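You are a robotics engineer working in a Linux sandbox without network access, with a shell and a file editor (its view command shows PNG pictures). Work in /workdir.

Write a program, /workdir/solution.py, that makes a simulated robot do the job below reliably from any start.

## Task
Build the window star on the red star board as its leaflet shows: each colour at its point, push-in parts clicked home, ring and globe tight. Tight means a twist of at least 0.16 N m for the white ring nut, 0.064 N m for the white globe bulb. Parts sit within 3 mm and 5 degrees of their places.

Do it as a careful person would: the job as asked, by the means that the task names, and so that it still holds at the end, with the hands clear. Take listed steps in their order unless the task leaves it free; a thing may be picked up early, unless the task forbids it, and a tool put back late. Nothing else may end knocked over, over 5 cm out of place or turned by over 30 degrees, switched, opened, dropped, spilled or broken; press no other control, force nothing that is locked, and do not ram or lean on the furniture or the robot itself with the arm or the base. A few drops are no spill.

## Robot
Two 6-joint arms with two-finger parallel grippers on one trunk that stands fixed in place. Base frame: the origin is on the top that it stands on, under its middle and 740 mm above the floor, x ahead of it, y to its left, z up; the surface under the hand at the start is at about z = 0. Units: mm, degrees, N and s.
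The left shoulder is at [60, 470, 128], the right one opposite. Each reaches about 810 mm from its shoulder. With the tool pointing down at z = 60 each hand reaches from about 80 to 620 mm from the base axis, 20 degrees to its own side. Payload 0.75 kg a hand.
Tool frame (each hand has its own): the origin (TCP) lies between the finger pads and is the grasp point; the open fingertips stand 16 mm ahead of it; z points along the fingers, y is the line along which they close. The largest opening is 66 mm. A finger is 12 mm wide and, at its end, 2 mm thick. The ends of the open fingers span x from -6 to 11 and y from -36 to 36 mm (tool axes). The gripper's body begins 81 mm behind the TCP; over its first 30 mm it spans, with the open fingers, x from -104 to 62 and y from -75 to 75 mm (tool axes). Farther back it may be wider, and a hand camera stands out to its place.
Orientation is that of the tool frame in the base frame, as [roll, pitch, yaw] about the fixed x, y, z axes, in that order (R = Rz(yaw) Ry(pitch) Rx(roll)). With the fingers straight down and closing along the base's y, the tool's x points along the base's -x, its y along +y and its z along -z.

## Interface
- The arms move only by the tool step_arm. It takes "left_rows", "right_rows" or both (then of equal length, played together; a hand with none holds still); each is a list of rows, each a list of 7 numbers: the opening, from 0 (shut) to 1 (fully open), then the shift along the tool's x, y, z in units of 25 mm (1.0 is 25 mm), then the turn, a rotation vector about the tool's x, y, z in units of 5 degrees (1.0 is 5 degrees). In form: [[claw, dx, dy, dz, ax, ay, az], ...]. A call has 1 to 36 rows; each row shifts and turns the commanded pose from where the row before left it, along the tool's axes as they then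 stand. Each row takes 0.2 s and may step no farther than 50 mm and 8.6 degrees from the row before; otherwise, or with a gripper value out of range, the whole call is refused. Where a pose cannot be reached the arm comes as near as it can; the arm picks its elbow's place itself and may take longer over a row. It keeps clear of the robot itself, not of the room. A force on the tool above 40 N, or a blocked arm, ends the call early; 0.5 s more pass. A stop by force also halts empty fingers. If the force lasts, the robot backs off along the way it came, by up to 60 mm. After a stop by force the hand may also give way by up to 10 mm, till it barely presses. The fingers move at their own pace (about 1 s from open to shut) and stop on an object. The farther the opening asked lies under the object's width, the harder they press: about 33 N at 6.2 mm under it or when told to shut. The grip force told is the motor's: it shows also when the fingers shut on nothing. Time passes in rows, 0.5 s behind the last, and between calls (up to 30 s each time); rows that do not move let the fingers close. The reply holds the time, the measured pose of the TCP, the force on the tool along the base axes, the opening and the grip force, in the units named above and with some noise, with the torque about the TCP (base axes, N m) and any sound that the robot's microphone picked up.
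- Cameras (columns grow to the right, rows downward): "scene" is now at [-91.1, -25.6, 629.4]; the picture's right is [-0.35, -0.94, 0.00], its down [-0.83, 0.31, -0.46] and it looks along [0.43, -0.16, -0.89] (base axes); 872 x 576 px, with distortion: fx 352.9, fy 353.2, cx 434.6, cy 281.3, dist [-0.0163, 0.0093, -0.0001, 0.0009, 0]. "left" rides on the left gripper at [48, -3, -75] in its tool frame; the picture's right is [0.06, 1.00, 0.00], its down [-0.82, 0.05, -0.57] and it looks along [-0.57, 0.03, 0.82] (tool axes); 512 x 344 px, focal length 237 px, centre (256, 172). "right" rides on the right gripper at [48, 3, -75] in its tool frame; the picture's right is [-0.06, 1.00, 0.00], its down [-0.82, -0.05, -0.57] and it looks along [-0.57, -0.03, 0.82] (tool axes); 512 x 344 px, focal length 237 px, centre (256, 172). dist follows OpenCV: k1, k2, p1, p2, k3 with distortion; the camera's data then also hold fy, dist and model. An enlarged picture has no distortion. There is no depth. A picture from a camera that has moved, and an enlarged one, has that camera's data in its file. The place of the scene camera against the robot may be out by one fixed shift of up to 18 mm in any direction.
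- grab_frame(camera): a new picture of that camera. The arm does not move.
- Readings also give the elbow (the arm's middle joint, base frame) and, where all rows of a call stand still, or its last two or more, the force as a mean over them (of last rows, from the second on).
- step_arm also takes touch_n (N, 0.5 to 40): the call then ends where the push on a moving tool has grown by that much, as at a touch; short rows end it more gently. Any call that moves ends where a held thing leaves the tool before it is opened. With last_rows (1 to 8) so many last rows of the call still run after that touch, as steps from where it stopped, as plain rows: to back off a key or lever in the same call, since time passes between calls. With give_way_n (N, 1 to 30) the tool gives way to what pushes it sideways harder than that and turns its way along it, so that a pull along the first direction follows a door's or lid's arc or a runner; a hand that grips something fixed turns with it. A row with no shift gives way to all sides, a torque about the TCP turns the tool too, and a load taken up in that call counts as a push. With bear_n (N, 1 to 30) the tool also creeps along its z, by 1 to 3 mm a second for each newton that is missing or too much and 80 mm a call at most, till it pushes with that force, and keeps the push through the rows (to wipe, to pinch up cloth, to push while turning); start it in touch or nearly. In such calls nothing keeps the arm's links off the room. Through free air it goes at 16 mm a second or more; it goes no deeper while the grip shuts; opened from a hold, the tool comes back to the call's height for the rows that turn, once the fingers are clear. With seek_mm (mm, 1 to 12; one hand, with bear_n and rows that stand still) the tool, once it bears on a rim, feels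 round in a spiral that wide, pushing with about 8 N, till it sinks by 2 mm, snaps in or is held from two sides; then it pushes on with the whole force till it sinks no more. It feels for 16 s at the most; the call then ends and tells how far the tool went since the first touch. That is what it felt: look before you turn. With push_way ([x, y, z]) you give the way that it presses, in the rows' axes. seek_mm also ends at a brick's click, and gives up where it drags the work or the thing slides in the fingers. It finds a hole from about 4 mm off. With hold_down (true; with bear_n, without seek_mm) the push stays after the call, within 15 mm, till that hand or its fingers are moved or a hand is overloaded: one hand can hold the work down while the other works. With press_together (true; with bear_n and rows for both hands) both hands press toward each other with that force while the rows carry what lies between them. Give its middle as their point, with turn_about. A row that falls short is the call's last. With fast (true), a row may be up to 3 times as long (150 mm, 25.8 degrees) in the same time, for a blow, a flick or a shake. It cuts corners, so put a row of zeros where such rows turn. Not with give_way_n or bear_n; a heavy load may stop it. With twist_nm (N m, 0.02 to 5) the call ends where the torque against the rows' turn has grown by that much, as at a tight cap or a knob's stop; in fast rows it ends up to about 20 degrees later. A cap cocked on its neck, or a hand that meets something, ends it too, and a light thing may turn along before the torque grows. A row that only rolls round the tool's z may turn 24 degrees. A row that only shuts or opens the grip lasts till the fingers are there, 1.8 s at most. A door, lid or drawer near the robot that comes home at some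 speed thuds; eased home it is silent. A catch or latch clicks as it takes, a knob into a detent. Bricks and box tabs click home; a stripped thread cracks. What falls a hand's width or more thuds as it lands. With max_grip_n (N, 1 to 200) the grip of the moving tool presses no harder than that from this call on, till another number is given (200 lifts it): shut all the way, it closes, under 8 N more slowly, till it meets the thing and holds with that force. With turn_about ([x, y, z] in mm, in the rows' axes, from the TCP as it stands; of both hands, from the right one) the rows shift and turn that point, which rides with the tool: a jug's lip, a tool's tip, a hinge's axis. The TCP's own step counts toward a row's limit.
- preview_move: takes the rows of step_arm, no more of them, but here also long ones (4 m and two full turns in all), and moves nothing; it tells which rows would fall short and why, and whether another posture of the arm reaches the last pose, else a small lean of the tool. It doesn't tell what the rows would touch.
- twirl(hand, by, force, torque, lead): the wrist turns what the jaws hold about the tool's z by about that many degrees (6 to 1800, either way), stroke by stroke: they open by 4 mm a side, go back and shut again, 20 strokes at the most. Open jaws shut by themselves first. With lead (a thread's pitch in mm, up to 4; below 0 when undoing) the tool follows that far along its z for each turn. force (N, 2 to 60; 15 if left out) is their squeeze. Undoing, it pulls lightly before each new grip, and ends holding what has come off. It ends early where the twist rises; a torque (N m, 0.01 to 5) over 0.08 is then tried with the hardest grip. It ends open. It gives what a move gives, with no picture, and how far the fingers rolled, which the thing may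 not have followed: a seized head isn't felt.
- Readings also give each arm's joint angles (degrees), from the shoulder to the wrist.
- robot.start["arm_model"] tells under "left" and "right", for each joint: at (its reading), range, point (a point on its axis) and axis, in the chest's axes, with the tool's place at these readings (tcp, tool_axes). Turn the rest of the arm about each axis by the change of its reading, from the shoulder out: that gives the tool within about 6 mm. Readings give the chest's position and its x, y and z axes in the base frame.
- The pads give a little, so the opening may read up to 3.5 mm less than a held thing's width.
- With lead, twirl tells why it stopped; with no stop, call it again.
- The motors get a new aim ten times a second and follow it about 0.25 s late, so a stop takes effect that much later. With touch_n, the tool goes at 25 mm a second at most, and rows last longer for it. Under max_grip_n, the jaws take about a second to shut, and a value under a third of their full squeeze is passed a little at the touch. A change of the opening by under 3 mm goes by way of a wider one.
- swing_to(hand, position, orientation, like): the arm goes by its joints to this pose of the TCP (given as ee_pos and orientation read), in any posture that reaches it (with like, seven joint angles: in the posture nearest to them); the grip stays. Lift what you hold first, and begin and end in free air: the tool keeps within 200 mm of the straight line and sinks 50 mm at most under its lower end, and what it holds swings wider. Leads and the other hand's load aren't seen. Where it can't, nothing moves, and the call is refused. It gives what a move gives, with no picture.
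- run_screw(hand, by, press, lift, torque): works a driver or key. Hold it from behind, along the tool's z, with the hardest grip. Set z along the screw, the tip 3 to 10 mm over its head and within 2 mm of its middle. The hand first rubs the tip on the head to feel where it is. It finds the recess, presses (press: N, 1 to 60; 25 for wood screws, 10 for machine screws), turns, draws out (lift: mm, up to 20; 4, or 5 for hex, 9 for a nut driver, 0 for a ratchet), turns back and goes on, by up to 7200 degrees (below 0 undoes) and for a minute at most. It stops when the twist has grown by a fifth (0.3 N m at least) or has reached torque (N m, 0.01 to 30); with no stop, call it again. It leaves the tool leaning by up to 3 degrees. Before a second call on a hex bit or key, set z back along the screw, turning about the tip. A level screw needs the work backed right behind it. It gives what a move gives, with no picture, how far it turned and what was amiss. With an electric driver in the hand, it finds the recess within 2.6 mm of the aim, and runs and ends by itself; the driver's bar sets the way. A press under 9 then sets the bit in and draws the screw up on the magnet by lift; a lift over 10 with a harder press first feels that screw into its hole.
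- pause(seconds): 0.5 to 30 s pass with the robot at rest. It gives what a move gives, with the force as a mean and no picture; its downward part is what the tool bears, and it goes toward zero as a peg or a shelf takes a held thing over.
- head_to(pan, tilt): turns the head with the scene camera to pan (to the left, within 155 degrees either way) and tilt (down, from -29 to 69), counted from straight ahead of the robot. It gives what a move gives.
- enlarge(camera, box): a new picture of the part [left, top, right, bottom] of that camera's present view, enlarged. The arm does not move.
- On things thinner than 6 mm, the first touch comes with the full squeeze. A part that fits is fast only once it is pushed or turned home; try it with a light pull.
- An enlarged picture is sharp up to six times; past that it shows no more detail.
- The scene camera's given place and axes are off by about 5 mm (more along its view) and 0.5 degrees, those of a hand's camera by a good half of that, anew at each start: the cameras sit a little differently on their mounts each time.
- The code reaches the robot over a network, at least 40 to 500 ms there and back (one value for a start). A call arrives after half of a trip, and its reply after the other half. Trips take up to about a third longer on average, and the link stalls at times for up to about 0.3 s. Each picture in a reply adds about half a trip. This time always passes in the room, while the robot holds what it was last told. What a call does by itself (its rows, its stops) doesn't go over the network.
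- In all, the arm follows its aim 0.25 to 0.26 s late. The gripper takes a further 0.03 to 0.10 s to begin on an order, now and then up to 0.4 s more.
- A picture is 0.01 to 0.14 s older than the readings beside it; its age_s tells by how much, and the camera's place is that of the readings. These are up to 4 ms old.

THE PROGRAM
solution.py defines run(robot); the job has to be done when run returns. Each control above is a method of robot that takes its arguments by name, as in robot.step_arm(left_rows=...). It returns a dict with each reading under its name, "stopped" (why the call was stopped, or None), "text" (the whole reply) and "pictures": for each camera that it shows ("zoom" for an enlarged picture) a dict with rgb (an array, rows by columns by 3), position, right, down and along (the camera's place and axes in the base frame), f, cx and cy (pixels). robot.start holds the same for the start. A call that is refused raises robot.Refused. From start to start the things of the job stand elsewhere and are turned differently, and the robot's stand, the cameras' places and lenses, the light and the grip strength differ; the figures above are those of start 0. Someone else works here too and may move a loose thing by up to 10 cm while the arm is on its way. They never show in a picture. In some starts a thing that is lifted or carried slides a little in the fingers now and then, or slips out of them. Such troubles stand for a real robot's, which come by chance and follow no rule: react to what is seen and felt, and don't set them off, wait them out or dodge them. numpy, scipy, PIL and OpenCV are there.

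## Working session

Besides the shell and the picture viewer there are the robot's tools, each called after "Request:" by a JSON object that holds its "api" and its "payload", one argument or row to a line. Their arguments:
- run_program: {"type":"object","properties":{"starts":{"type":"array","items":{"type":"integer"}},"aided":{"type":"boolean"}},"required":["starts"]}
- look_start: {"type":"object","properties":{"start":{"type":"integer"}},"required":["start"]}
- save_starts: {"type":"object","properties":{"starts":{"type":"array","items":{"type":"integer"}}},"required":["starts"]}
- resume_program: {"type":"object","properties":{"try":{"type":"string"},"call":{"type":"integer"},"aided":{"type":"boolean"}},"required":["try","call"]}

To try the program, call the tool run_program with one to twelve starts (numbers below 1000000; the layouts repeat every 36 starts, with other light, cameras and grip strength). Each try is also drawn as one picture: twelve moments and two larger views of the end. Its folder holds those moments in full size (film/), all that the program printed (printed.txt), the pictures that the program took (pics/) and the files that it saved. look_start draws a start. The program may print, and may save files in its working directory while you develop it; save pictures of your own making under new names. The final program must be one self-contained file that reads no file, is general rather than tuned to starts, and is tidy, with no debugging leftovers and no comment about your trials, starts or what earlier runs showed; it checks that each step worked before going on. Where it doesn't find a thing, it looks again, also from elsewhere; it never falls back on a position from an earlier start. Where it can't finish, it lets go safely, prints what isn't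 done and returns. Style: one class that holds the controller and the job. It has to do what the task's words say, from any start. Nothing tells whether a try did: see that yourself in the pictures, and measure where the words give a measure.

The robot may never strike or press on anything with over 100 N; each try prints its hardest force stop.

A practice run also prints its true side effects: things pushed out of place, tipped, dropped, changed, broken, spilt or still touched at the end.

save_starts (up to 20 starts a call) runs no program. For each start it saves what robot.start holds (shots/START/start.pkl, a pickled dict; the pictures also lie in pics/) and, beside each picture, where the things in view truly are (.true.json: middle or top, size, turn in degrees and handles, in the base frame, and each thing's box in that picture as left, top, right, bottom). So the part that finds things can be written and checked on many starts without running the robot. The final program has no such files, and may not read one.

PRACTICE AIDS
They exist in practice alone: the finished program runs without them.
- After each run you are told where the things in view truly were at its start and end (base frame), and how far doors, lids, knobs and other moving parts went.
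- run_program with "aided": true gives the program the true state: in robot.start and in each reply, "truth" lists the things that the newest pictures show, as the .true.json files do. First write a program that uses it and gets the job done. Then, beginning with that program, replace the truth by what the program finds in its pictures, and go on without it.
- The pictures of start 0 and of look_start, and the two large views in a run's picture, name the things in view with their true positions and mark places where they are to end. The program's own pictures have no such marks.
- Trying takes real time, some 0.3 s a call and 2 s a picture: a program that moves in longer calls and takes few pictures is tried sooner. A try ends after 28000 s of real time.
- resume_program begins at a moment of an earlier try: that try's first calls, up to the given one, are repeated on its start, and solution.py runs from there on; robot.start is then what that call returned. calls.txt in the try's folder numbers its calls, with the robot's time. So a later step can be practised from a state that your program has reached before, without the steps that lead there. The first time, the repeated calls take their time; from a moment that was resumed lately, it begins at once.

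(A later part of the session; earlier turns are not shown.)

```bash
cd /workdir && cat src/a_head.py src/b_shapes.py src/c_kit.py
```

```text
"""Builds the window star on the red star board.

The head camera finds the board and the parts. Each arm is then calibrated against the board with
its hand camera. Every part is looked at before it is gripped, measured in the fingers, set on its
place and looked at again. Lengths are in mm, angles in degrees, poses are 4 x 4 matrices.
"""
import itertools
import math
import re
from collections import Counter

import cv2
import numpy as np
from scipy.ndimage import gaussian_filter1d

cv2.setNumThreads(1)

X, Y, Z = np.eye(3)

# ---------------------------------------------------------------- poses


def unit(vector):
    vector = np.asarray(vector, float)
    return vector / (np.linalg.norm(vector, axis=-1, keepdims=True) + 1e-12)


def turn(vector):
    """The rotation matrix of a rotation vector."""
    return cv2.Rodrigues(np.radians(np.asarray(vector, float)))[0]


def turn_of(rotation):
    """The rotation vector of a rotation matrix."""
    return np.degrees(cv2.Rodrigues(np.ascontiguousarray(rotation[:3, :3]))[0].ravel())


def pose_of(position=(0, 0, 0), rotation=np.eye(3)):
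    pose = np.eye(4)
    pose[:3, :3], pose[:3, 3] = rotation, position
    return pose


def inverse(pose):
    return pose_of(-pose[:3, :3].T @ pose[:3, 3], pose[:3, :3].T)


def carry(pose, points):
    return np.asarray(points, float) @ pose[:3, :3].T + pose[:3, 3]


def shifted(pose, shift):
    return pose_of(pose[:3, 3] + shift, pose[:3, :3])


def moved(pose, step):
    """The pose shifted by step[:3] and turned about its own origin by step[3:], in outer axes."""
    return pose_of(pose[:3, 3] + step[:3], turn(step[3:]) @ pose[:3, :3])


def step_between(start, end):
    return np.r_[end[:3, 3] - start[:3, 3], turn_of(end[:3, :3] @ start[:3, :3].T)]


def angle_between(first, second):
    return math.degrees(math.acos(np.clip(unit(first) @ unit(second), -1, 1)))


def lean(first, second):
    """The smallest rotation that takes one direction to another."""
    axis = np.cross(first, second)
    if np.linalg.norm(axis) < 1e-9:
        axis = np.cross(first, X if abs(first[0]) < 0.9 else Y)
    return turn(unit(axis) * angle_between(first, second))


def axis_pose(centre, axis):
    """A pose with its z along this axis and its y level."""
    return pose_of(centre, turn(Z * bearing(axis)) @ turn(Y * angle_between(Z, axis)))


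def heading(degrees):
    return np.array([math.cos(math.radians(degrees)), math.sin(math.radians(degrees)), 0.0])


def bearing(vector):
    return math.degrees(math.atan2(vector[1], vector[0]))


def wrapped(degrees, period=360):
    return (degrees + period / 2) % period - period / 2


# ---------------------------------------------------------------- arms

SIDE = {"right": 1, "left": -1}
DOWN = np.diag([-1.0, 1.0, -1.0])
FULL_OPENING = 66.0
CAMERA_MOUNT = np.array([47.6, 2.8, -75.5])
# The fingers touch at their tips first. Gripped there at this tilt, a part's axis points at the camera.
PINCH = np.array([3.7, 0.0, 13.0])
CAMERA_TILT = -26.0
# A joint rests short of its aim by its slack, give or take its friction.
USUAL_SLACK = np.array([0.0, -0.7, 0.2, 0.2, -0.4, 0.0])
FRICTION = np.array([0.23, 0.7, 0.38, 0.0, 0.0, 0.1])
# The torque, in N m, that the shoulder, the elbow and the last joint read when they turn freely.
SHOULDER_DRAG, ELBOW_DRAG, WRIST_DRAG = 0.84, 0.78, 0.15
# N m for each degree that a joint stands off its aim.
STIFFNESS = np.array([0.75, 3.0, 3.0, 0.18, 0.65, 0.18])
# Six joint offsets, three sags, the shift of the arm's base, the shift and the turn of its camera.
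ERROR_DOUBT = np.array([1, 0.4, 0.4, 2, 2, 3, 0.5, 0.5, 0.5, 12, 12, 3, 3, 3, 3, 0.3, 0.3, 0.3])


def arm_geometry(start, hand):
    """Link lengths and joint ranges, taken from the robot's own model."""
    model = start["arm_model"][hand]
    points = np.array(model["point"]) + np.round(start["chest position"])
    shoulder, elbow, wrist = points[1], points[3], points[5]
    outward = heading(SIDE[hand] * model["at"][0])
    upper = elbow - shoulder
    return {
        "side": SIDE[hand],
        "shoulder": shoulder,
        "upper": np.linalg.norm(upper),
        "crook": math.degrees(math.atan2(upper @ outward, upper[2])) - model["at"][1],
        "fore": np.linalg.norm(wrist - elbow),
        "hand": np.linalg.norm(np.array(model["tcp"]) - model["point"][5]),
        "range": np.delete(np.array(model["range"]), 2, axis=0),
    }


def forward(arm, joints):
    """The tool's pose at these joint angles."""
    waist = turn(Z * arm["side"] * joints[0])
    elbow = arm["shoulder"] + waist @ turn(Y * (joints[1] + arm["crook"])) @ Z * arm["upper"]
    fore = waist @ turn(Y * (joints[1] + joints[2]))
    tool = fore @ turn(Z * arm["side"] * joints[3]) @ turn(Y * joints[4]) @ turn(Z * arm["side"] * joints[5])
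    return pose_of(elbow + fore[:, 2] * arm["fore"] + tool[:, 2] * arm["hand"], tool)


def backward(arm, tool):
    """The joint angles, elbow up, for a pose of the tool; None beyond the arm's length."""
    wrist = tool[:3, 3] - tool[:3, 2] * arm["hand"] - arm["shoulder"]
    out, upper, fore = math.hypot(wrist[0], wrist[1]), arm["upper"], arm["fore"]
    cosine = (out ** 2 + wrist[2] ** 2 - upper ** 2 - fore ** 2) / (2 * upper * fore)
    if abs(cosine) >= 1:
        return None
    bend = math.acos(cosine)
    rise = math.atan2(out, wrist[2]) - math.atan2(fore * math.sin(bend), upper + fore * cosine)
    waist = bearing(wrist)
    rest = (turn(Z * waist) @ turn(Y * math.degrees(rise + bend))).T @ tool[:3, :3]
    return np.array([
        arm["side"] * waist,
        math.degrees(rise) - arm["crook"],
        math.degrees(bend) + arm["crook"],
        arm["side"] * bearing(rest[:, 2]),
        math.degrees(math.acos(np.clip(rest[2, 2], -1, 1))),
        arm["side"] * math.degrees(math.atan2(rest[2, 1], -rest[2, 0])),
    ])


def new_arm(start, hand):
    """An arm with its calibration (`errors`), its last reading and the pose that it was last told (`aim`)."""
    arm, read = arm_geometry(start, hand), read_pose(start, hand)
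    camera = picture_pose(start["pictures"][hand])
    mount = pose_of(CAMERA_MOUNT * [1, SIDE[hand], 1], read[:3, :3].T @ camera[:3, :3])
    arm.update(read=read, mount=mount, camera_shift=(camera - read @ mount)[:3, 3], errors=np.zeros(len(ERROR_DOUBT)),
               picture=start["pictures"][hand], sightings=[], wall=-math.inf, slack=USUAL_SLACK.copy(),
               lead=np.zeros(6), opening=FULL_OPENING, part=None, hold=None, held=None)
    arm["aim"] = forward(arm, backward(arm, read) + USUAL_SLACK)
    return arm


def read_pose(reading, hand):
    roll, pitch, yaw = reading[f"{hand}_orientation"]
    return pose_of(reading[f"{hand}_ee_pos"], turn(Z * yaw) @ turn(Y * pitch) @ turn(X * roll))


def joint_errors(joints, errors):
    """What the joints truly stand beyond their readings: fixed offsets and sag under the arm's weight."""
    upper, fore, hand = np.sin(np.radians([joints[1], joints[1] + joints[2], joints[1] + joints[2] + joints[4]]))
    return errors[:6] + [0, errors[6] * upper, errors[7] * (fore - 1), 0, errors[8] * hand, 0]


def tool_at(arm, joints, errors=None):
    """Where the tool truly is when the joints read so."""
    errors = arm["errors"] if errors is None else errors
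    return shifted(forward(arm, joints + joint_errors(joints, errors)), errors[9:12])


def joints_for(arm, tool):
    """What the joints read when the tool truly is there; None out of reach."""
    joints = backward(arm, shifted(tool, -arm["errors"][9:12]))
    if joints is None:
        return None
    return joints - joint_errors(joints - arm["errors"][:6], arm["errors"])


def levers(arm, joints, point):
    """The torque, in N m, that each joint takes for one newton along each axis at a point of the tool."""
    nudged = np.array([carry(forward(arm, joints + step), point) for step in 0.1 * np.eye(6)])
    return np.degrees((nudged - carry(forward(arm, joints), point)) * 10) / 1000


def give(arm, joints):
    """How far each joint is aimed ahead for one newton of push straight down."""
    return levers(arm, joints, 0 * X) @ -Z / STIFFNESS


def true_mount(arm, errors=None):
    return moved(arm["mount"], (arm["errors"] if errors is None else errors)[12:])


def calibrate(arm):
    """Fits the arm's errors to all that its camera has seen of the board and of its own fingers."""
    def miss(sighting, errors):
        seen = true_mount(arm, errors) @ sighting["seen"]
        if sighting["joints"] is not None:
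            seen = tool_at(arm, sighting["joints"], errors) @ seen
        return step_between(sighting["target"], seen)

    errors = arm["errors"]
    stiffness, pull = np.diag(ERROR_DOUBT ** -2), -errors * ERROR_DOUBT ** -2
    for sighting in arm["sightings"]:
        now = miss(sighting, errors)
        if "jacobian" not in sighting or len(arm["sightings"]) < 12:
            sighting["jacobian"] = np.array([(miss(sighting, errors + step) - now) * 10
                                             for step in 0.1 * np.eye(len(errors))]).T
        weighted = sighting["jacobian"].T @ sighting["weight"]
        stiffness, pull = stiffness + weighted @ sighting["jacobian"], pull - weighted @ now
    arm["errors"] = errors + np.linalg.solve(stiffness, pull)


# ---------------------------------------------------------------- shapes


def lathe(profile, paint, centre, grooves=(), spacing=2.0):
    """A solid of revolution about z.

    profile runs anticlockwise round its cross-section as (radius, height); paint lists
    (up to this height, colour), grooves the (radius, height) of lines round it. The shape's
    origin lies at the height `centre`.
    """
    corners = np.array(profile, float) - [0, centre]
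    sides = np.roll(corners, -1, axis=0) - corners
    normals = unit(np.c_[sides[:, 1], -sides[:, 0]])
    flanks, rims, bends = [], [], []
    for index, (corner, side, normal) in enumerate(zip(corners, sides, normals)):
        count = max(1, round(np.linalg.norm(side) / spacing))
        if abs(normal[0]) > 0.05 and corner[0] + side[0] / 2 > 0:
            flanks += [[*(corner + side * (k + 0.5) / count), *normal] for k in range(count)]
        if corner[0] > 1:
            count = int(np.clip(math.tau * corner[0] / spacing, 16, 48))
            (rims if normal @ normals[index - 1] < 0.8 else bends).extend(
                [*corner, *unit(normal + normals[index - 1]), math.tau * k / count, *normal, *normals[index - 1]]
                for k in range(count))
    rims += [[radius, height - centre, 1, 0, math.tau * k / 16, 1, 0, 1, 0]
             for radius, height in grooves for k in range(16)]
    section = np.zeros((640, 320), np.uint8)
    both_halves = [np.round((corners * [way, 1] + [32, 64]) * 5).astype(np.int32) for way in (1, -1)]
    for half in both_halves:
        cv2.fillPoly(section, [half], 1)
    low, high, balls = corners[:, 1].min(), corners[:, 1].max(), []
    levels = np.linspace(low, high, math.ceil((high - low) / 8) + 1)
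    for bottom, top in zip(levels, levels[1:]):
        slab = section[round((bottom + 64.3) * 5):round((top + 63.7) * 5)]
        radius, middle = np.flatnonzero(slab.any(axis=0))[-1] / 5 - 32, (bottom + top) / 2
        count = 1 if radius < 5 else math.ceil(radius)
        balls += [(*(heading(360 * k / count) * max(radius - 4.5, 0) + Z * middle), min(radius + 0.5, 5.2))
                  for k in range(count)]
    return {
        "balls": np.array(balls),
        "hull": np.array([heading(angle) * radius + Z * height for angle in range(0, 360, 30)
                          for radius, height in cv2.convexHull(corners.astype(np.float32))[:, 0]]),
        "flanks": np.array(flanks),
        "rims": np.array(rims)[:, :5],
        "bends": np.reshape(bends, (-1, 9)),
        "section": cv2.erode(section, np.ones((3, 3)))[:, 160:].astype(bool),
        "paint": [(top - centre, colour) for top, colour in paint],
        "low": low,
        "high": high,
        "radius": corners[:, 0].max(),
    }


def lathe_outline(shape, eye):
    """The edges of a solid of revolution that an eye sees: points, tangents, normals, colours."""
    radius, height, out, up = shape["flanks"].T
    cosine = (out * radius - up * (eye[2] - height)) / (out * max(math.hypot(eye[0], eye[1]), 1e-6))
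    grazed = np.abs(cosine) < 0.98
    flanks, spread = shape["flanks"][grazed], np.arccos(cosine[grazed])
    towards = math.atan2(eye[1], eye[0])
    bends = shape["bends"]
    sight = np.c_[eye[0] * np.cos(bends[:, 4]) + eye[1] * np.sin(bends[:, 4]) - bends[:, 0], eye[2] - bends[:, 1]]
    bends = bends[(sight * bends[:, 5:7]).sum(axis=1) * (sight * bends[:, 7:]).sum(axis=1) < 0, :5]
    radius, height, out, up, angle = np.r_[np.c_[flanks, towards + spread], np.c_[flanks, towards - spread],
                                           shape["rims"], bends].T
    radial = np.c_[np.cos(angle), np.sin(angle), 0 * angle]
    points = radial * radius[:, None] + Z * height[:, None]
    normals = radial * out[:, None] + Z * up[:, None]
    rays = unit(eye - points)
    tangents = np.cross(Z, radial)
    tangents[:2 * len(flanks)] = np.cross(normals, rays)[:2 * len(flanks)]
    steps = np.r_[0.6:6:0.6, 6:60:1.5]
    probes = (points + 0.25 * normals)[:, None] + rays[:, None] * np.r_[steps, -steps][None, :, None]
    solid = shape["section"][np.clip((probes[..., 2] + 64) * 5 + 0.5, 0, 639).astype(int),
                             np.clip(np.hypot(probes[..., 0], probes[..., 1]) * 5 + 0.5, 0, 159).astype(int)]
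    seen = ~solid[:, :len(steps)].any(axis=1)
    tops, names = zip(*shape["paint"])
    colours = np.array(names, "U8")[np.minimum(np.searchsorted(tops, height), len(tops) - 1)]
    colours[solid[:, len(steps):].any(axis=1)] = "inner"
    return points[seen], tangents[seen], normals[seen], colours[seen]


def border(corners, height, colour, spacing, margin=5.0):
    """Edge samples round a level polygon whose corners run anticlockwise."""
    corners = np.c_[np.array(corners, float)[:, :2], np.full(len(corners), height)]
    samples = []
    for start, end in zip(corners, np.roll(corners, -1, axis=0)):
        length, along = np.linalg.norm(end - start), unit(end - start)
        for distance in np.linspace(margin, length - margin, max(2, int(length / spacing))):
            samples.append((start + along * distance, along, np.cross(along, Z), colour))
    return samples


def ring(centre, radius, colour, count, outward=1):
    """Edge samples round a level circle; the colour lies against the outward direction."""
    rays = [heading(360 * k / count) for k in range(count)]
    return [(centre + ray * radius, np.cross(Z, ray), ray * outward, colour) for ray in rays]


def drawing(samples):
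    """A shape given by fixed edge samples."""
    return {"edges": tuple(np.array(column) for column in zip(*samples))}


def outline(shape, eye):
    return shape["edges"] if "edges" in shape else lathe_outline(shape, eye)


def star_corners(outer, inner):
    return [heading(36 * k) * (inner if k % 2 else outer) for k in range(10)]


def box_corners(left, right, near, far):
    return [(near, right), (far, right), (far, left), (near, left)]


# ---------------------------------------------------------------- the kit
# The board's frame has its origin on the table under the centre pin and its x towards the hanger.

MAT_TOP = 11.0
BOARD_TOP = 23.0
RACK_TOP = 23.5
STAR_TOP = 40.0
MAT = box_corners(430, -450, -135.5, 161)
PINS = [heading(72 * k) * 72 for k in range(5)]
BOARD = drawing(border(star_corners(125, 62), BOARD_TOP, "board", 4))
BOARD_AND_MAT = drawing(border(star_corners(125, 62), BOARD_TOP, "board", 4) + border(MAT, MAT_TOP, "mat", 12))
TILTS = (0, 180, *(way * tilt for tilt in (15, 25, 35, 45, 55, 62, 70, 90, 110, 125, 135, 145, 155, 165)
                   for way in (1, -1)))
TOP_TILTS = tuple(tilt for tilt in TILTS if abs(tilt) <= 110)
BULB_COLOURS = ("yellow", "red", "blue", "orange", "purple")


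def arc(radius, height, first, last, count):
    return [(radius * math.cos(a), height + radius * math.sin(a)) for a in np.radians(np.linspace(first, last, count))]


def gold_star():
    """Its origin lies in the middle of its underside."""
    edges = border(star_corners(118, 58), 3, "gold", 4) + ring(Z * 16, 15, "any", 24, -1)
    for pin in PINS:
        edges += ring(pin + Z * 3, 9, "any", 12, -1)
    plate = [(*(point * share - Z * 1.5), 2.5) for point, *_ in border(star_corners(115, 56), 3, "gold", 12, 0)
             for share in ([1, 1, 1], [0.6, 0.6, 1])]
    collar = [(*(heading(30 * k) * 15 + Z * 10), 6.5) for k in range(12)]
    return {**drawing(edges), "balls": np.array(plate + collar), "hull": np.array(star_corners(60, 50)),
            "low": 0.0, "high": 16.0, "radius": 118.0}


SHAPES = {
    "star": gold_star(),
    "sleeve": lathe([(5.2, 0), (11, 0), (11, 14), (8, 14), (8, 38.7), (6.7, 40), (5.2, 40), (4.1, 38.9), (4.1, 26),
                     (0, 26), (0, 13), (4.1, 13), (4.1, 1.1)], [(40, "green")], 20),
    "holder": lathe([(7.9, 0), (18.9, 0), (18.9, 14), (13.9, 14), (13.9, 48.5), (12.5, 50), (7.9, 50), (6.7, 48.8),
                     (6.7, 31), (0, 31), (0, 15), (6.7, 15), (6.7, 1.2)], [(50, "white")], 25),
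    "nut": lathe([(14.4, 0), (22, 0), (22, 12), (14.4, 12)], [(12, "white")], 6),
    "globe": lathe([(0, 0), (3.3, 0), (5.9, 3), (5.9, 17), (7.4, 20), *arc(20.1, 40.1, -60, 90, 21)],
                   [(20.5, "any"), (60, "white")], 30, [(5.9, height) for height in (5.8, 8.6, 11.4, 14.2, 16.9)]),
    "cup": lathe([(8.7, 0), (16, 0), (18.4, 3.5), (18.4, 14), (17, 14), (17, 4), (8.7, 1.2)], [(14, "any")], 7),
    "fuse": lathe([(0, 0), (3.2, 0), (3.2, 6), (2.9, 6), (2.9, 26), (3.2, 26), (3.2, 32), (0, 32)],
                  [(32, "glass")], 16),
    **{colour: lathe([(0, 0), (2.4, 0), (3.4, 1), (3.4, 12), (7.3, 12), (7.3, 22), (6.9, 22), (8.5, 26), (9.4, 30),
                      (9.5, 34), (8.8, 39), (7.3, 44), (5.0, 49), (2.2, 54), (0, 54)],
                     [(22.5, "green"), (54, colour)], 27)
       for colour in BULB_COLOURS},
}


def holding(width, opening, height, rise=0, pinch=PINCH, blind=(0, 0), tilts=TILTS, roll=0):
    """How a part is held: its width between the fingers, their opening before that, the height on the
    part where they pinch and its rise for a grip from the side, the point on the tool that pinches, and
    how near to the part's axis the camera should not look, with the cost of doing so."""
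    def grip(tilt, spin):
        rotation = turn(Z * spin) @ turn(Y * -tilt) @ DOWN @ turn(Z * roll)
        sideways = math.sin(math.radians(min(abs(tilt), 90))) ** 2
        return pose_of(Z * (height + rise * sideways) - rotation @ pinch, rotation)

    return {"width": width, "opening": opening, "height": height, "pinch": np.array(pinch, float), "blind": blind,
            "grips": {tilt: [(spin, grip(tilt, spin)) for spin in range(0, 360, 12)] for tilt in tilts}}


HOLDS = {
    "fuse": holding(6.4, 22, 0, pinch=(2.8, 0, 13), tilts=(90, -90, 70, -70, 110, -110)),
    "holder": holding(28, 44, -5.5, 8, blind=(20, 4), tilts=TOP_TILTS),
    "sleeve": holding(16, 32, 1.5, 4, blind=(20, 4), tilts=TOP_TILTS),
    "star": holding(42, 58, 10),
    "nut": holding(44, 60, -1, pinch=(1, 0, 13)),
    "cup": holding(37, 52, 1),
    "globe": holding(40, 56, 10, pinch=(1, 0, 10), blind=(50, 15)),
    **dict.fromkeys(BULB_COLOURS, holding(15, 34, -5.8, -2, blind=(35, 4))),
}
# Holds that will only do for taking a part out of a tight corner.
BY_THE_ENDS = {"tilts": (90, -90), "roll": 90}
SPARE_HOLDS = {
    "fuse": [holding(32, 46, 0, pinch=(6.5, 0, 13), **BY_THE_ENDS),
             *(holding(6.4, 22, end, pinch=(3.7, 3, 13), tilts=(90, -90)) for end in (10, -10))],
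    "holder": [holding(38, 52, -18), holding(28, 42, 14, tilts=TOP_TILTS),
               holding(50, 66, 0, pinch=(3.7, 0, 9), **BY_THE_ENDS)],
    "sleeve": [holding(22, 36, -13), holding(16, 30, 12, tilts=TOP_TILTS),
               holding(40, 56, 0, pinch=(3.7, 0, 10), **BY_THE_ENDS)],
    "globe": [holding(40, 54, 10, pinch=(1, 0, 10))],
    **dict.fromkeys(BULB_COLOURS, [holding(19, 33, 5), holding(54, 66, 0, pinch=(3.7, 0, 11), **BY_THE_ENDS)]),
}


def mouth(*rings):
    """The top of a sleeve or of the holder, as circles of (radius, depth)."""
    return drawing([edge for radius, depth in rings for edge in ring(-Z * depth, radius, "any", 28)])


def place_for(kind, poses, entry, force, socket=None, twist=None, thread=0):
    """A place on the board: the part's poses there, how far it slides in, the push that this may take,
    the mouth that it goes into or over with its position, the twist that makes it tight and the length
    of its thread."""
    return {"kind": kind, "poses": poses, "entry": entry, "force": force, "socket": socket,
            "twist": twist, "thread": thread}


SLEEVE_MOUTHS = [(mouth((6.7, 0), (5.2, 0), (4.1, 1.1)), pin + Z * 63) for pin in PINS]
HOLDER_MOUTH = (mouth((12.5, 0), (7.9, 0), (6.7, 1.2)), Z * 73)
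LIGHT, FIRM = 5, 23
PITCH = 2.0
STAR_STEP = place_for("star", [pose_of(Z * 37)], 36, LIGHT)
STEPS = [
    place_for("fuse", [axis_pose((-40, 0, 29.5), Y * way) for way in (1, -1)], 5, FIRM),
    place_for("holder", [pose_of(Z * 48)], 14, FIRM),
    *[place_for("sleeve", [pose_of(pin + Z * 43)], 12, FIRM) for pin in PINS],
    STAR_STEP,
    place_for("nut", [pose_of(Z * 65)], 14, LIGHT, HOLDER_MOUTH, 0.16, 6),
    *[place_for("cup", [pose_of(pin + Z * 48)], 22, LIGHT, socket) for pin, socket in zip(PINS, SLEEVE_MOUTHS)],
    *[place_for(colour, [pose_of(pin + Z * 78)], 12, FIRM, socket)
      for colour, pin, socket in zip(BULB_COLOURS, PINS, SLEEVE_MOUTHS)],
    place_for("globe", [pose_of(Z * 94)], 9, LIGHT, HOLDER_MOUTH, 0.064, 5),
]
# The places whose parts can be pushed on before the gold star covers them, and at the end.
LAYERS = (STEPS[:7], STEPS[-6:])
NAMES = {"fuse": "glass fuse", "holder": "white lamp holder", "sleeve": "green lamp sleeve", "star": "gold star",
         "nut": "white ring nut", "cup": "silver reflector cup", "globe": "white globe bulb",
         **{colour: f"{colour} bulb" for colour in BULB_COLOURS}}
# Where the head camera looks for parts, and where a part may be put down for a new grip.
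TILES = [*((x, y, 20) for y in (-410, -150, 110, 330) for x in (65, -165)),
         (240, -480, 20), (-350, -170, 20), (-350, 250, 20)]
SPOTS = [*((-195, y, 0) for y in (60, 0, 120, -60, -120, -180)),
         *((x, y, MAT_TOP) for y in (-210, -290, 290) for x in (30, -50))]
# The angles from the upright at which a part may be let go there, each with the angle at which it comes to rest.
SETTLES = {"star": {0: 0}, "nut": {0: 0}, "cup": {0: 0, 45: 0, 90: 90}, "fuse": {90: 90}, "holder": {0: 0, 98: 98},
           "sleeve": {0: 0, 96: 96}, "globe": {70: 70, 130: 70}, **{colour: {86: 86} for colour in BULB_COLOURS}}


def ramp(value, zero, one):
    return np.clip((value - zero) / (one - zero), 0, 1)


def colour_map(view, colour):
    """How much each pixel looks like a colour, from 0 to 1."""
    maps = view["maps"]
    if "chroma" not in maps:
        logs = np.log(cv2.GaussianBlur(view["rgb"], (0, 0), 0.8) + 4)
        maps["chroma"] = logs[..., 0] - logs[..., 1], logs[..., 2] - logs[..., 1], np.exp(logs.max(axis=2))
    if colour not in maps:
        red, blue, light = maps["chroma"]
        maps[colour] = {
            "mat": lambda: ramp(blue - red, 0.02, 0.22) * ramp(abs(red + blue + 0.07), 0.3, 0.15) * ramp(light, 35, 80),
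            "board": lambda: ramp(red + blue, 0.02, 0.25) * ramp(blue, 0.3, 0.15) * ramp(light, 30, 110),
            "gold": lambda: ramp(blue + 1.3 * red, -0.3, -0.6) * ramp(red, 0.05, 0.15) * ramp(light, 25, 70),
            "green": lambda: ramp(red + 0.5 * blue, -0.17, -0.35) * ramp(red, 0.22, 0.1) * ramp(blue, 0.12, 0.0),
            "white": lambda: ramp(red - blue, -0.12, 0.05) * ramp(red - blue, 0.75, 0.5) * ramp(light, 50, 75)
            * ramp(red + blue, 0.2, 0.08),
            "yellow": lambda: ramp(blue + 1.3 * red, -0.4, -0.9) * ramp(red, 0.1, 0.18) * ramp(red, 0.58, 0.48),
            "orange": lambda: ramp(red, 0.52, 0.68) * ramp(red, 1.2, 1.0) * ramp(blue, -0.5, -0.9),
            "red": lambda: ramp(red, 0.85, 1.2) * ramp(blue, -1.3, -1.0) * ramp(blue, 0.45, 0.25),
            "blue": lambda: ramp(blue, 0.22, 0.45) * ramp(red, 0.2, 0.0),
            "silver": lambda: glints(view) * ramp(red - blue, -0.25, -0.1) * ramp(red - blue, 0.65, 0.45),
            "glass": lambda: ramp(faded(view, red - blue), 0.04, 0.2) * ramp(light, 45, 70)
            * ramp(abs(red + blue), 0.5, 0.3) * ramp(red - blue, -0.25, -0.15) * ramp(red, 0.46, 0.3),
            "purple": lambda: ramp(blue, 0.15, 0.4) * ramp(red, 0.05, 0.3),
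        }[colour]().astype(np.float32)
    return maps[colour]


def glints(view):
    """Spots of a few mm that are paler than what lies round them, as on polished metal."""
    pale = np.log(cv2.GaussianBlur(view["rgb"], (0, 0), 0.7).min(axis=2) + 12)
    size = round(9 * scale_at(view, middle_of(view)))
    return ramp(cv2.morphologyEx(pale, cv2.MORPH_TOPHAT, np.ones((max(size, 3),) * 2)), 0.15, 0.55)


def faded(view, warmth):
    """How much greyer each pixel is than the wood round it."""
    size = 2 * round(9 * scale_at(view, middle_of(view))) + 3
    around = cv2.medianBlur(np.clip(warmth * 80 + 100, 0, 255).astype(np.uint8), min(size, 255)) / 80 - 1.25
    return np.maximum(around, 0.75) - warmth


def white_balance(rgb):
    """The channel gains that give the mat its usual colour; None where too little of it shows."""
    red, green, blue = cv2.split(cv2.GaussianBlur(rgb, (0, 0), 1).astype(np.float32) + 4)
    mat = (blue > 1.15 * red) & (green > 1.05 * red) & (blue > green) & (blue < 1.45 * green) & (green > 40)
    if mat.sum() < 3000:
        return None
    return np.array([78, 96, 109]) / np.median(rgb[mat], axis=0)
```

```bash
cd /workdir && cat src/fb_find.py
```

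```text
# ---------------------------------------------------------------- finding parts

# The colour that gives a part away, the share of its outline that usually shows, and the angles
# from the upright at which it rests by itself and at which it may lean on something.
LOOKS = {
    "star": ("gold", 0.9, (0,), ()),
    "globe": ("white", 1.1, (0, 70, 180), (125,)),
    "holder": ("white", 0.65, (0, 98, 180), (75,)),
    "nut": ("white", 0.68, (0,), (30, 55, 90)),
    **{colour: (colour, 0.66, (0, 86), (45, 72, 100)) for colour in BULB_COLOURS},
    "sleeve": ("green", 0.78, (0, 96, 180), (70, 120)),
    "cup": ("silver", 0.58, (0, 180), (22, 45, 90, 150)),
    "fuse": ("glass", 1.0, (90,), (55, 125)),
}


def off_bench(room, points):
    """How far points lie beyond the table's free top: behind the leaflets, the walls or the basket."""
    local = carry(inverse(room["bench"]), points)
    x, y = local[..., 0], local[..., 1]
    behind = np.minimum((local - X * LEAFLET_FOOT) @ turn(Y * LEAFLET_LEAN) @ X, y - LEAFLET_END + 10)
    return np.max([behind, WALL - y, y - 435, -440 - x, x - 365], axis=0)


def rests(room, kind, pose, eye):
    """The pose slid along the line of sight onto each level, as (how far it floats or cuts in, pose), best first."""
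    hull, ray, found = carry(pose, SHAPES[kind]["hull"]), pose[:3, 3] - eye, []
    foot = hull[hull[:, 2] < hull[:, 2].min() + 2].mean(axis=0)
    wider_than_holes = np.linalg.norm(SHAPES[kind]["hull"][:, :2], axis=1) > 7
    for level in (room["deck"], MAT_TOP, 0.0, RACK_TOP):
        shift = ray * (level - hull[:, 2].min()) / min(ray[2], -1)
        points = np.r_[[foot], hull] + shift
        to_floor, to_blocks = floor_gaps(room, points), box_gaps(BLOCKS, carry(inverse(room["bench"]), points))
        floating = to_blocks[0] + 1.5 if level == RACK_TOP else to_floor[0]
        cutting = -min(to_floor.min(), to_blocks[1:][wider_than_holes].min(initial=0) + 4)
        found.append((max(floating, cutting), shifted(pose, shift)))
    return sorted(found, key=lambda rest: rest[0])


def edge_maps(view):
    """For each of eight directions, how near each pixel is to an edge that faces that way."""
    if "edges" not in view["maps"]:
        smooth = cv2.GaussianBlur(view["rgb"], (0, 0), 0.6)
        right, down = cv2.Sobel(smooth, -1, 1, 0, scale=1 / 8), cv2.Sobel(smooth, -1, 0, 1, scale=1 / 8)
        doubled = ((right + 1j * down) ** 2).sum(axis=2)
        strength = ramp(np.sqrt(np.abs(doubled)) / (12 + 0.15 * smooth.mean(axis=2)), 0.08, 0.35) * (view["cover"] == 0)
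        maps = [(strength * np.maximum(np.cos(np.angle(doubled) - math.tau * k / 8), 0) ** 2).astype(np.float32)
                for k in range(8)]
        view["maps"]["edges"] = np.array([cv2.GaussianBlur(edges, (0, 0), 0.8) for edges in maps])
    return view["maps"]["edges"]


def seeds_of(view, colour, open_ground):
    """The pixels round which a colour gathers, the strongest first."""
    blur, least = {"gold": (25, 0.4), "silver": (3, 0.08), "glass": (3, 0.3)}.get(colour, (4, 0.3))
    shade = cv2.GaussianBlur(colour_map(view, colour) * (open_ground & (view["cover"] == 0)), (0, 0), blur)
    pixels = np.argwhere((shade > least) & (shade == cv2.dilate(shade, np.ones((21, 21)))))
    return [pixel[::-1] for pixel in sorted(pixels, key=lambda pixel: -shade[tuple(pixel)])[:14]]


def ways_to_rest(kind, tilts):
    if kind == "star":
        return [turn(Z * yaw) for yaw in range(0, 72, 4)]
    span = 180 if kind == "fuse" else 360
    return [turn(Z * yaw) @ turn(Y * tilt) for tilt in tilts
            for yaw in np.linspace(0, span, round(17 * math.sin(math.radians(tilt))) + 1, False)]


def guesses_at(view, kind, seed, rotations):
    """For each rotation, the pose near a seed that suits a coarse view best, with its score; the best first."""
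    edges, width = edge_maps(view), view["rgb"].shape[1]
    shifts, guesses = np.array(list(itertools.product(range(-22, 23, 2), repeat=2))), []

    def pick(maps, pixels, layers=0):
        places = np.round(pixels).astype(int) @ [1, width] + layers * edges[0].size
        return maps.take(places + (shifts @ [1, width])[:, None], mode="clip")

    for rotation in rotations:
        pose = pose_of(seed, rotation)
        points, tangents, normals, colours = outline(SHAPES[kind], carry(inverse(pose), view["pose"][:3, 3]))
        pixels = project(view, carry(pose, points))
        across = across_edges(view, carry(pose, points), tangents @ rotation.T, normals @ rotation.T)
        hits = pick(edges, pixels, np.round(np.arctan2(across[:, 1], across[:, 0]) * 16 / math.tau).astype(int) % 8)
        scores, painted = hits.mean(axis=1), (colours != "inner") & (colours != "any")
        for colour in set(colours[painted]):
            inside, outside = (pick(colour_map(view, colour), (pixels + way * across)[colours == colour])
                               for way in (-2.5, 2.5))
            scores += 0.6 * (inside - 0.5 * outside).sum(axis=1) / painted.sum()
        if kind == "globe":
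            scores += (hits[:, ~painted] - 0.15).sum(axis=1) / 80
        centre = on_level(view, project(view, seed) + shifts[scores.argmax()], seed[2])
        guesses.append((scores.max(), pose_of(centre, rotation)))
    return sorted(guesses, key=lambda guess: -guess[0])


def merit(view, kind, found):
    """How well a fit shows that the part is there: about 1 for a part in plain sight."""
    if found["count"] < 15:
        return 0.0
    edges, matched, pose = found["edges"], found["matched"], found["pose"]
    painted = (edges["colours"] != "inner") & (edges["colours"] != "any")
    sides = np.round(np.arctan2(*edges["across"].T) * 6 / math.tau).astype(int) % 6
    score = np.average(matched, weights=1 / (np.bincount(sides)[sides] + 8))
    if kind == "fuse":
        aside = unit(np.cross(pose[:3, 2], pose[:3, 3] - view["pose"][:3, 3]))
        spots = [[carry(pose, Z * z) + aside * y for y in (-6, -1.8, 0, 1.8, 6)] for z in (-20, *range(-14, 15, 2), 20)]
        glass = sample(colour_map(view, "glass"), project(view, spots))
        bar = glass[1:-1, 1:4].max(axis=1).mean() - glass[:, [0, 4]].mean() - 0.7 * glass[[0, -1], 1:4].mean()
        score = ramp(bar, 0.2, 1) * ramp(glass[4:-4, 1:4].mean(), 0.2, 0.6) * (0.8 + 0.4 * score)
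    elif kind == "cup":
        disc = [heading(angle) * radius for angle in range(0, 360, 15) for radius in (10, 13, 16)]
        score *= ramp(sample(colour_map(view, "silver"), project(view, carry(pose, disc))).mean(), 0.01, 0.08)
    elif painted.any():
        if kind == "globe":
            score = matched[painted].mean() + max((matched[~painted] - 0.3).sum() / 120, -0.03)
        inside = edges["pixels"] - 2 * edges["scale"][:, None] * edges["across"]
        fill = [sample(colour_map(view, colour), inside[edges["colours"] == colour])
                for colour in set(edges["colours"][painted])]
        score *= ramp(np.concatenate(fill).mean(), 0.1, 0.5)
    return score * ramp(len(painted) / edges["total"], 0.3, 0.7) / LOOKS[kind][1]


def settle(room, view, kind, pose):
    """Fits a guess to the view."""
    eye, tilt = view["pose"][:3, 3], angle_between(Z, pose[:3, 2])
    lean_doubt = 12 if round(tilt) in LOOKS[kind][3] else 0.3 if abs(pose[2, 2]) > 0.995 or kind == "fuse" else 5
    finest = max(spreads_for(kind)[-1], 1.3 / scale_at(view, pose[:3, 3]))
    for spreads in ([3, 2, 1.5, 1.2], [1.2, finest]):
        resting = rests(room, kind, pose, eye)[0][1]
        found = fit([view], SHAPES[kind], resting, [5, 5, 1.5, lean_doubt, lean_doubt, 12], spreads)
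        pose = found["pose"]
    tilt = angle_between(Z, pose[:3, 2])
    if kind != "star":
        pose = axis_pose(pose[:3, 3], Z if tilt < 8 else -Z if tilt > 172 else pose[:3, 2])
    score = merit(view, kind, found) + 0.08 * any(abs(tilt - rest) < 8 for rest in LOOKS[kind][2])
    hull = carry(pose, SHAPES[kind]["hull"])
    score *= ramp(off_bench(room, hull).max(), 16, 8) * ramp(np.linalg.norm(pose[:2, 3]), 70, 85)
    levels = rests(room, kind, pose, eye)
    score *= 1 - 0.2 * ramp(levels[0][0], 2.5, 6)
    if kind == "fuse" and abs(tilt - 90) > 8 and (abs(tilt - 90) > 48 or floor_gaps(room, pose[None, :3, 3])[0] > 8):
        score *= 0.5
    return {"kind": kind, "pose": levels[0][1], "merit": score, "placed": False,
            "others": [other for misfit, other in levels[1:] if misfit < 3.5]}


def recognise(room, view, kind, ray, upright):
    """The best fit of a part near a line of sight, either upright or resting in any way."""
    tilts = (LOOKS[kind][2] + LOOKS[kind][3])[:1 if upright else None]
    eye, reach = view["pose"][:3, 3], {"star": 190, "fuse": 44}.get(kind, 62)
    seed = eye + ray * (8 + 0.8 * SHAPES[kind]["high"] * (kind != "fuse") - eye[2]) / min(ray[2], -0.1)
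    guesses = guesses_at(cut(view, seed, reach, 62 / reach), kind, seed, ways_to_rest(kind, tilts))
    fine, fits, best = cut(view, seed, reach, min(scale_at(view, seed), 2.5)), [], {"merit": 0.0}
    for rank, (score, pose) in enumerate(guesses):
        if score < 0.25 or best["merit"] > 1.05:
            break
        patience = 2 if best["merit"] < 0.45 else 8 if best["merit"] < 0.9 else 4
        promising = rank < patience and score > guesses[0][0] - 0.15
        if promising or pose[2, 2] > 0.99 and kind != "star":
            fits.append(settle(room, fine, kind, pose))
            best = max(fits, key=lambda part: part["merit"])
    for part in fits:
        novel = all(differ(kind, part["pose"], pose) for pose in (best["pose"], *best["others"]))
        if novel and part["merit"] > max(best["merit"] - 0.25, 0.5):
            best["others"].append(part["pose"])
    return best


def likeliest(fits, prior):
    """The fit with the most edges to show for it, counting a change from the prior pose against it."""
    def evidence(found):
        change = np.linalg.norm(step_between(prior, found["pose"]) / [4, 4, 4, 2, 2, 2])
        support = found["count"] * (1 - 0.33 / max(found["share"], 0.01))
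        return support - 2.5 * math.log1p(change ** 2) ** 0.5 - change / 5

    return max(fits, key=evidence)


def swivelled(view, found, prior):
    """A fit of the globe with its screw tried in all nearby directions about its ball."""
    ball = pose_of(Z * HOLDS["globe"]["height"])
    starts = [found["pose"] @ ball @ pose_of(0 * X, turn([*angles, 0])) @ inverse(ball)
              for angles in itertools.product(range(-35, 36, 7), repeat=2) if math.hypot(*angles) < 38]
    return likeliest([found] + [fit([view], SHAPES["globe"], start, [2, 2, 2, 3, 3, 3], [0.7, 0.35])
                                for start in starts], prior)


def refit(view, kind, pose):
    """Fits a part to a close view, near the pose that it is thought to have; returns (merit, pose)."""
    def rating(found):
        score = max(merit(view, kind, found), 0.8 * found["share"] * (kind != "fuse" and found["count"] > 30))
        return score - 0.02 * max(np.linalg.norm(found["pose"][:3, 3] - centre) - 3, 0)

    centre, reach, upright = pose[:3, 3], 190 if kind == "star" else 44, abs(pose[2, 2]) > 0.995
    rotations = [turn(Z * yaw) @ pose[:3, :3] for yaw in ([0] if upright else range(-40, 41, 10))]
    guesses = guesses_at(cut(view, centre, reach, 70 / reach), kind, centre, rotations)
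    level = upright or kind == "fuse" and abs(pose[2, 2]) < 0.1
    doubt = [4, 4, 1, 0.3, 0.3, 8] if level else [4, 4, 1, 5, 5, 8]
    found = max((fit([view], SHAPES[kind], guess, doubt, spreads_for(kind)) for _, guess in guesses[:3]), key=rating)
    if kind == "globe" and not upright:
        found = swivelled(view, found, found["pose"])
    return rating(found), seated(kind, pose, [found["pose"]])


def fit_held(view, kind, held):
    """Fits a part to a view in the tool's frame; it may have slid or turned between the fingers."""
    shape, pinch, spreads, play = SHAPES[kind], pose_of(HOLDS[kind]["pinch"]), spreads_for(kind), 1.0
    if kind == "fuse":
        # So thin a thing can only sit at the very tips.
        shape, held, play = dict(shape, paint=[(0, "any")]), shifted(held, Z * min(15 - held[2, 3], 0)), 0.05
    starts = [pinch @ pose_of(Z * slide * play, turn(Y * angle)) @ inverse(pinch) @ held
              for slide, angle in ((0, 0), (6, 0), (-5, 0), (0, 12), (0, -12), (0, 25), (0, -25), (0, 40), (0, -40))]
    fits = [fit([view], shape, start, [3, 2, 2 * play, 3, 3, 3], spreads) for start in starts]
    found = likeliest([fit([view], shape, held, [3, 2, 2 * play, 1, 0.03, 1], spreads), *fits], held)
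    return swivelled(view, found, held) if kind == "globe" else found


def differ(kind, first, second):
    """Whether two poses of a part call for different grips."""
    angle = angle_between(first[:3, 2], second[:3, 2])
    if kind == "fuse":
        angle = min(angle, 180 - angle)
    return np.linalg.norm(first[:3, 3] - second[:3, 3]) > 8 or angle > 10


def in_full_view(view, part):
    return in_picture(view, project(view, carry(part["pose"], SHAPES[part["kind"]]["hull"])), 0).all()


def find_parts(room, view, kinds, known):
    """The parts of these kinds that a view shows in full, apart from the known ones; upright ones are tried first."""
    view = dict(view, cover=view["cover"].copy())
    for part in known:
        if part["kind"] != "star":
            cover_up(view, SHAPES[part["kind"]], part["pose"], 2)
    small, parts = shrunk(view, min(0.8 / scale_at(view, middle_of(view)), 1)), []
    pixels = np.indices(small["cover"].shape)[::-1].transpose(1, 2, 0)
    low, high = ((off_bench(room, points) < -3) & (scale_at(view, points) > 0.5)
                 for points in (on_level(small, pixels, 6), on_level(small, pixels, 50)))
    for upright in (True, False):
        for colour in dict.fromkeys(LOOKS[kind][0] for kind in LOOKS if kind in kinds):
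            for pixel in seeds_of(small, colour, low if colour in ("white", "silver", "glass") else high):
                if small["cover"][pixel[1], pixel[0]]:
                    continue
                best = max((recognise(room, view, kind, rays_of(small, pixel), upright)
                            for kind in kinds if LOOKS[kind][0] == colour), key=lambda part: part["merit"])
                D.seen.append((colour, upright, on_level(small, pixel, 15), best))  #dev
                if best["merit"] > (0.98 if upright else 0.55) and not any(overlap(best, other) for other in known):
                    parts += [best] * bool(in_full_view(view, best))
                    for picture in (view, small) * bool(best["merit"] > 0.75):
                        cover_up(picture, SHAPES[best["kind"]], best["pose"], 2)
    return distinct(parts)


def distinct(parts):
    """The best of each group of finds that claim one place, the best first."""
    parts = sorted(parts, key=lambda part: -part["merit"])
    return [part for rank, part in enumerate(parts) if not any(overlap(part, other) for other in parts[:rank])]


def overlap(part, other, distance=12):
    return np.linalg.norm(part["pose"][:3, 3] - other["pose"][:3, 3]) < distance
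```

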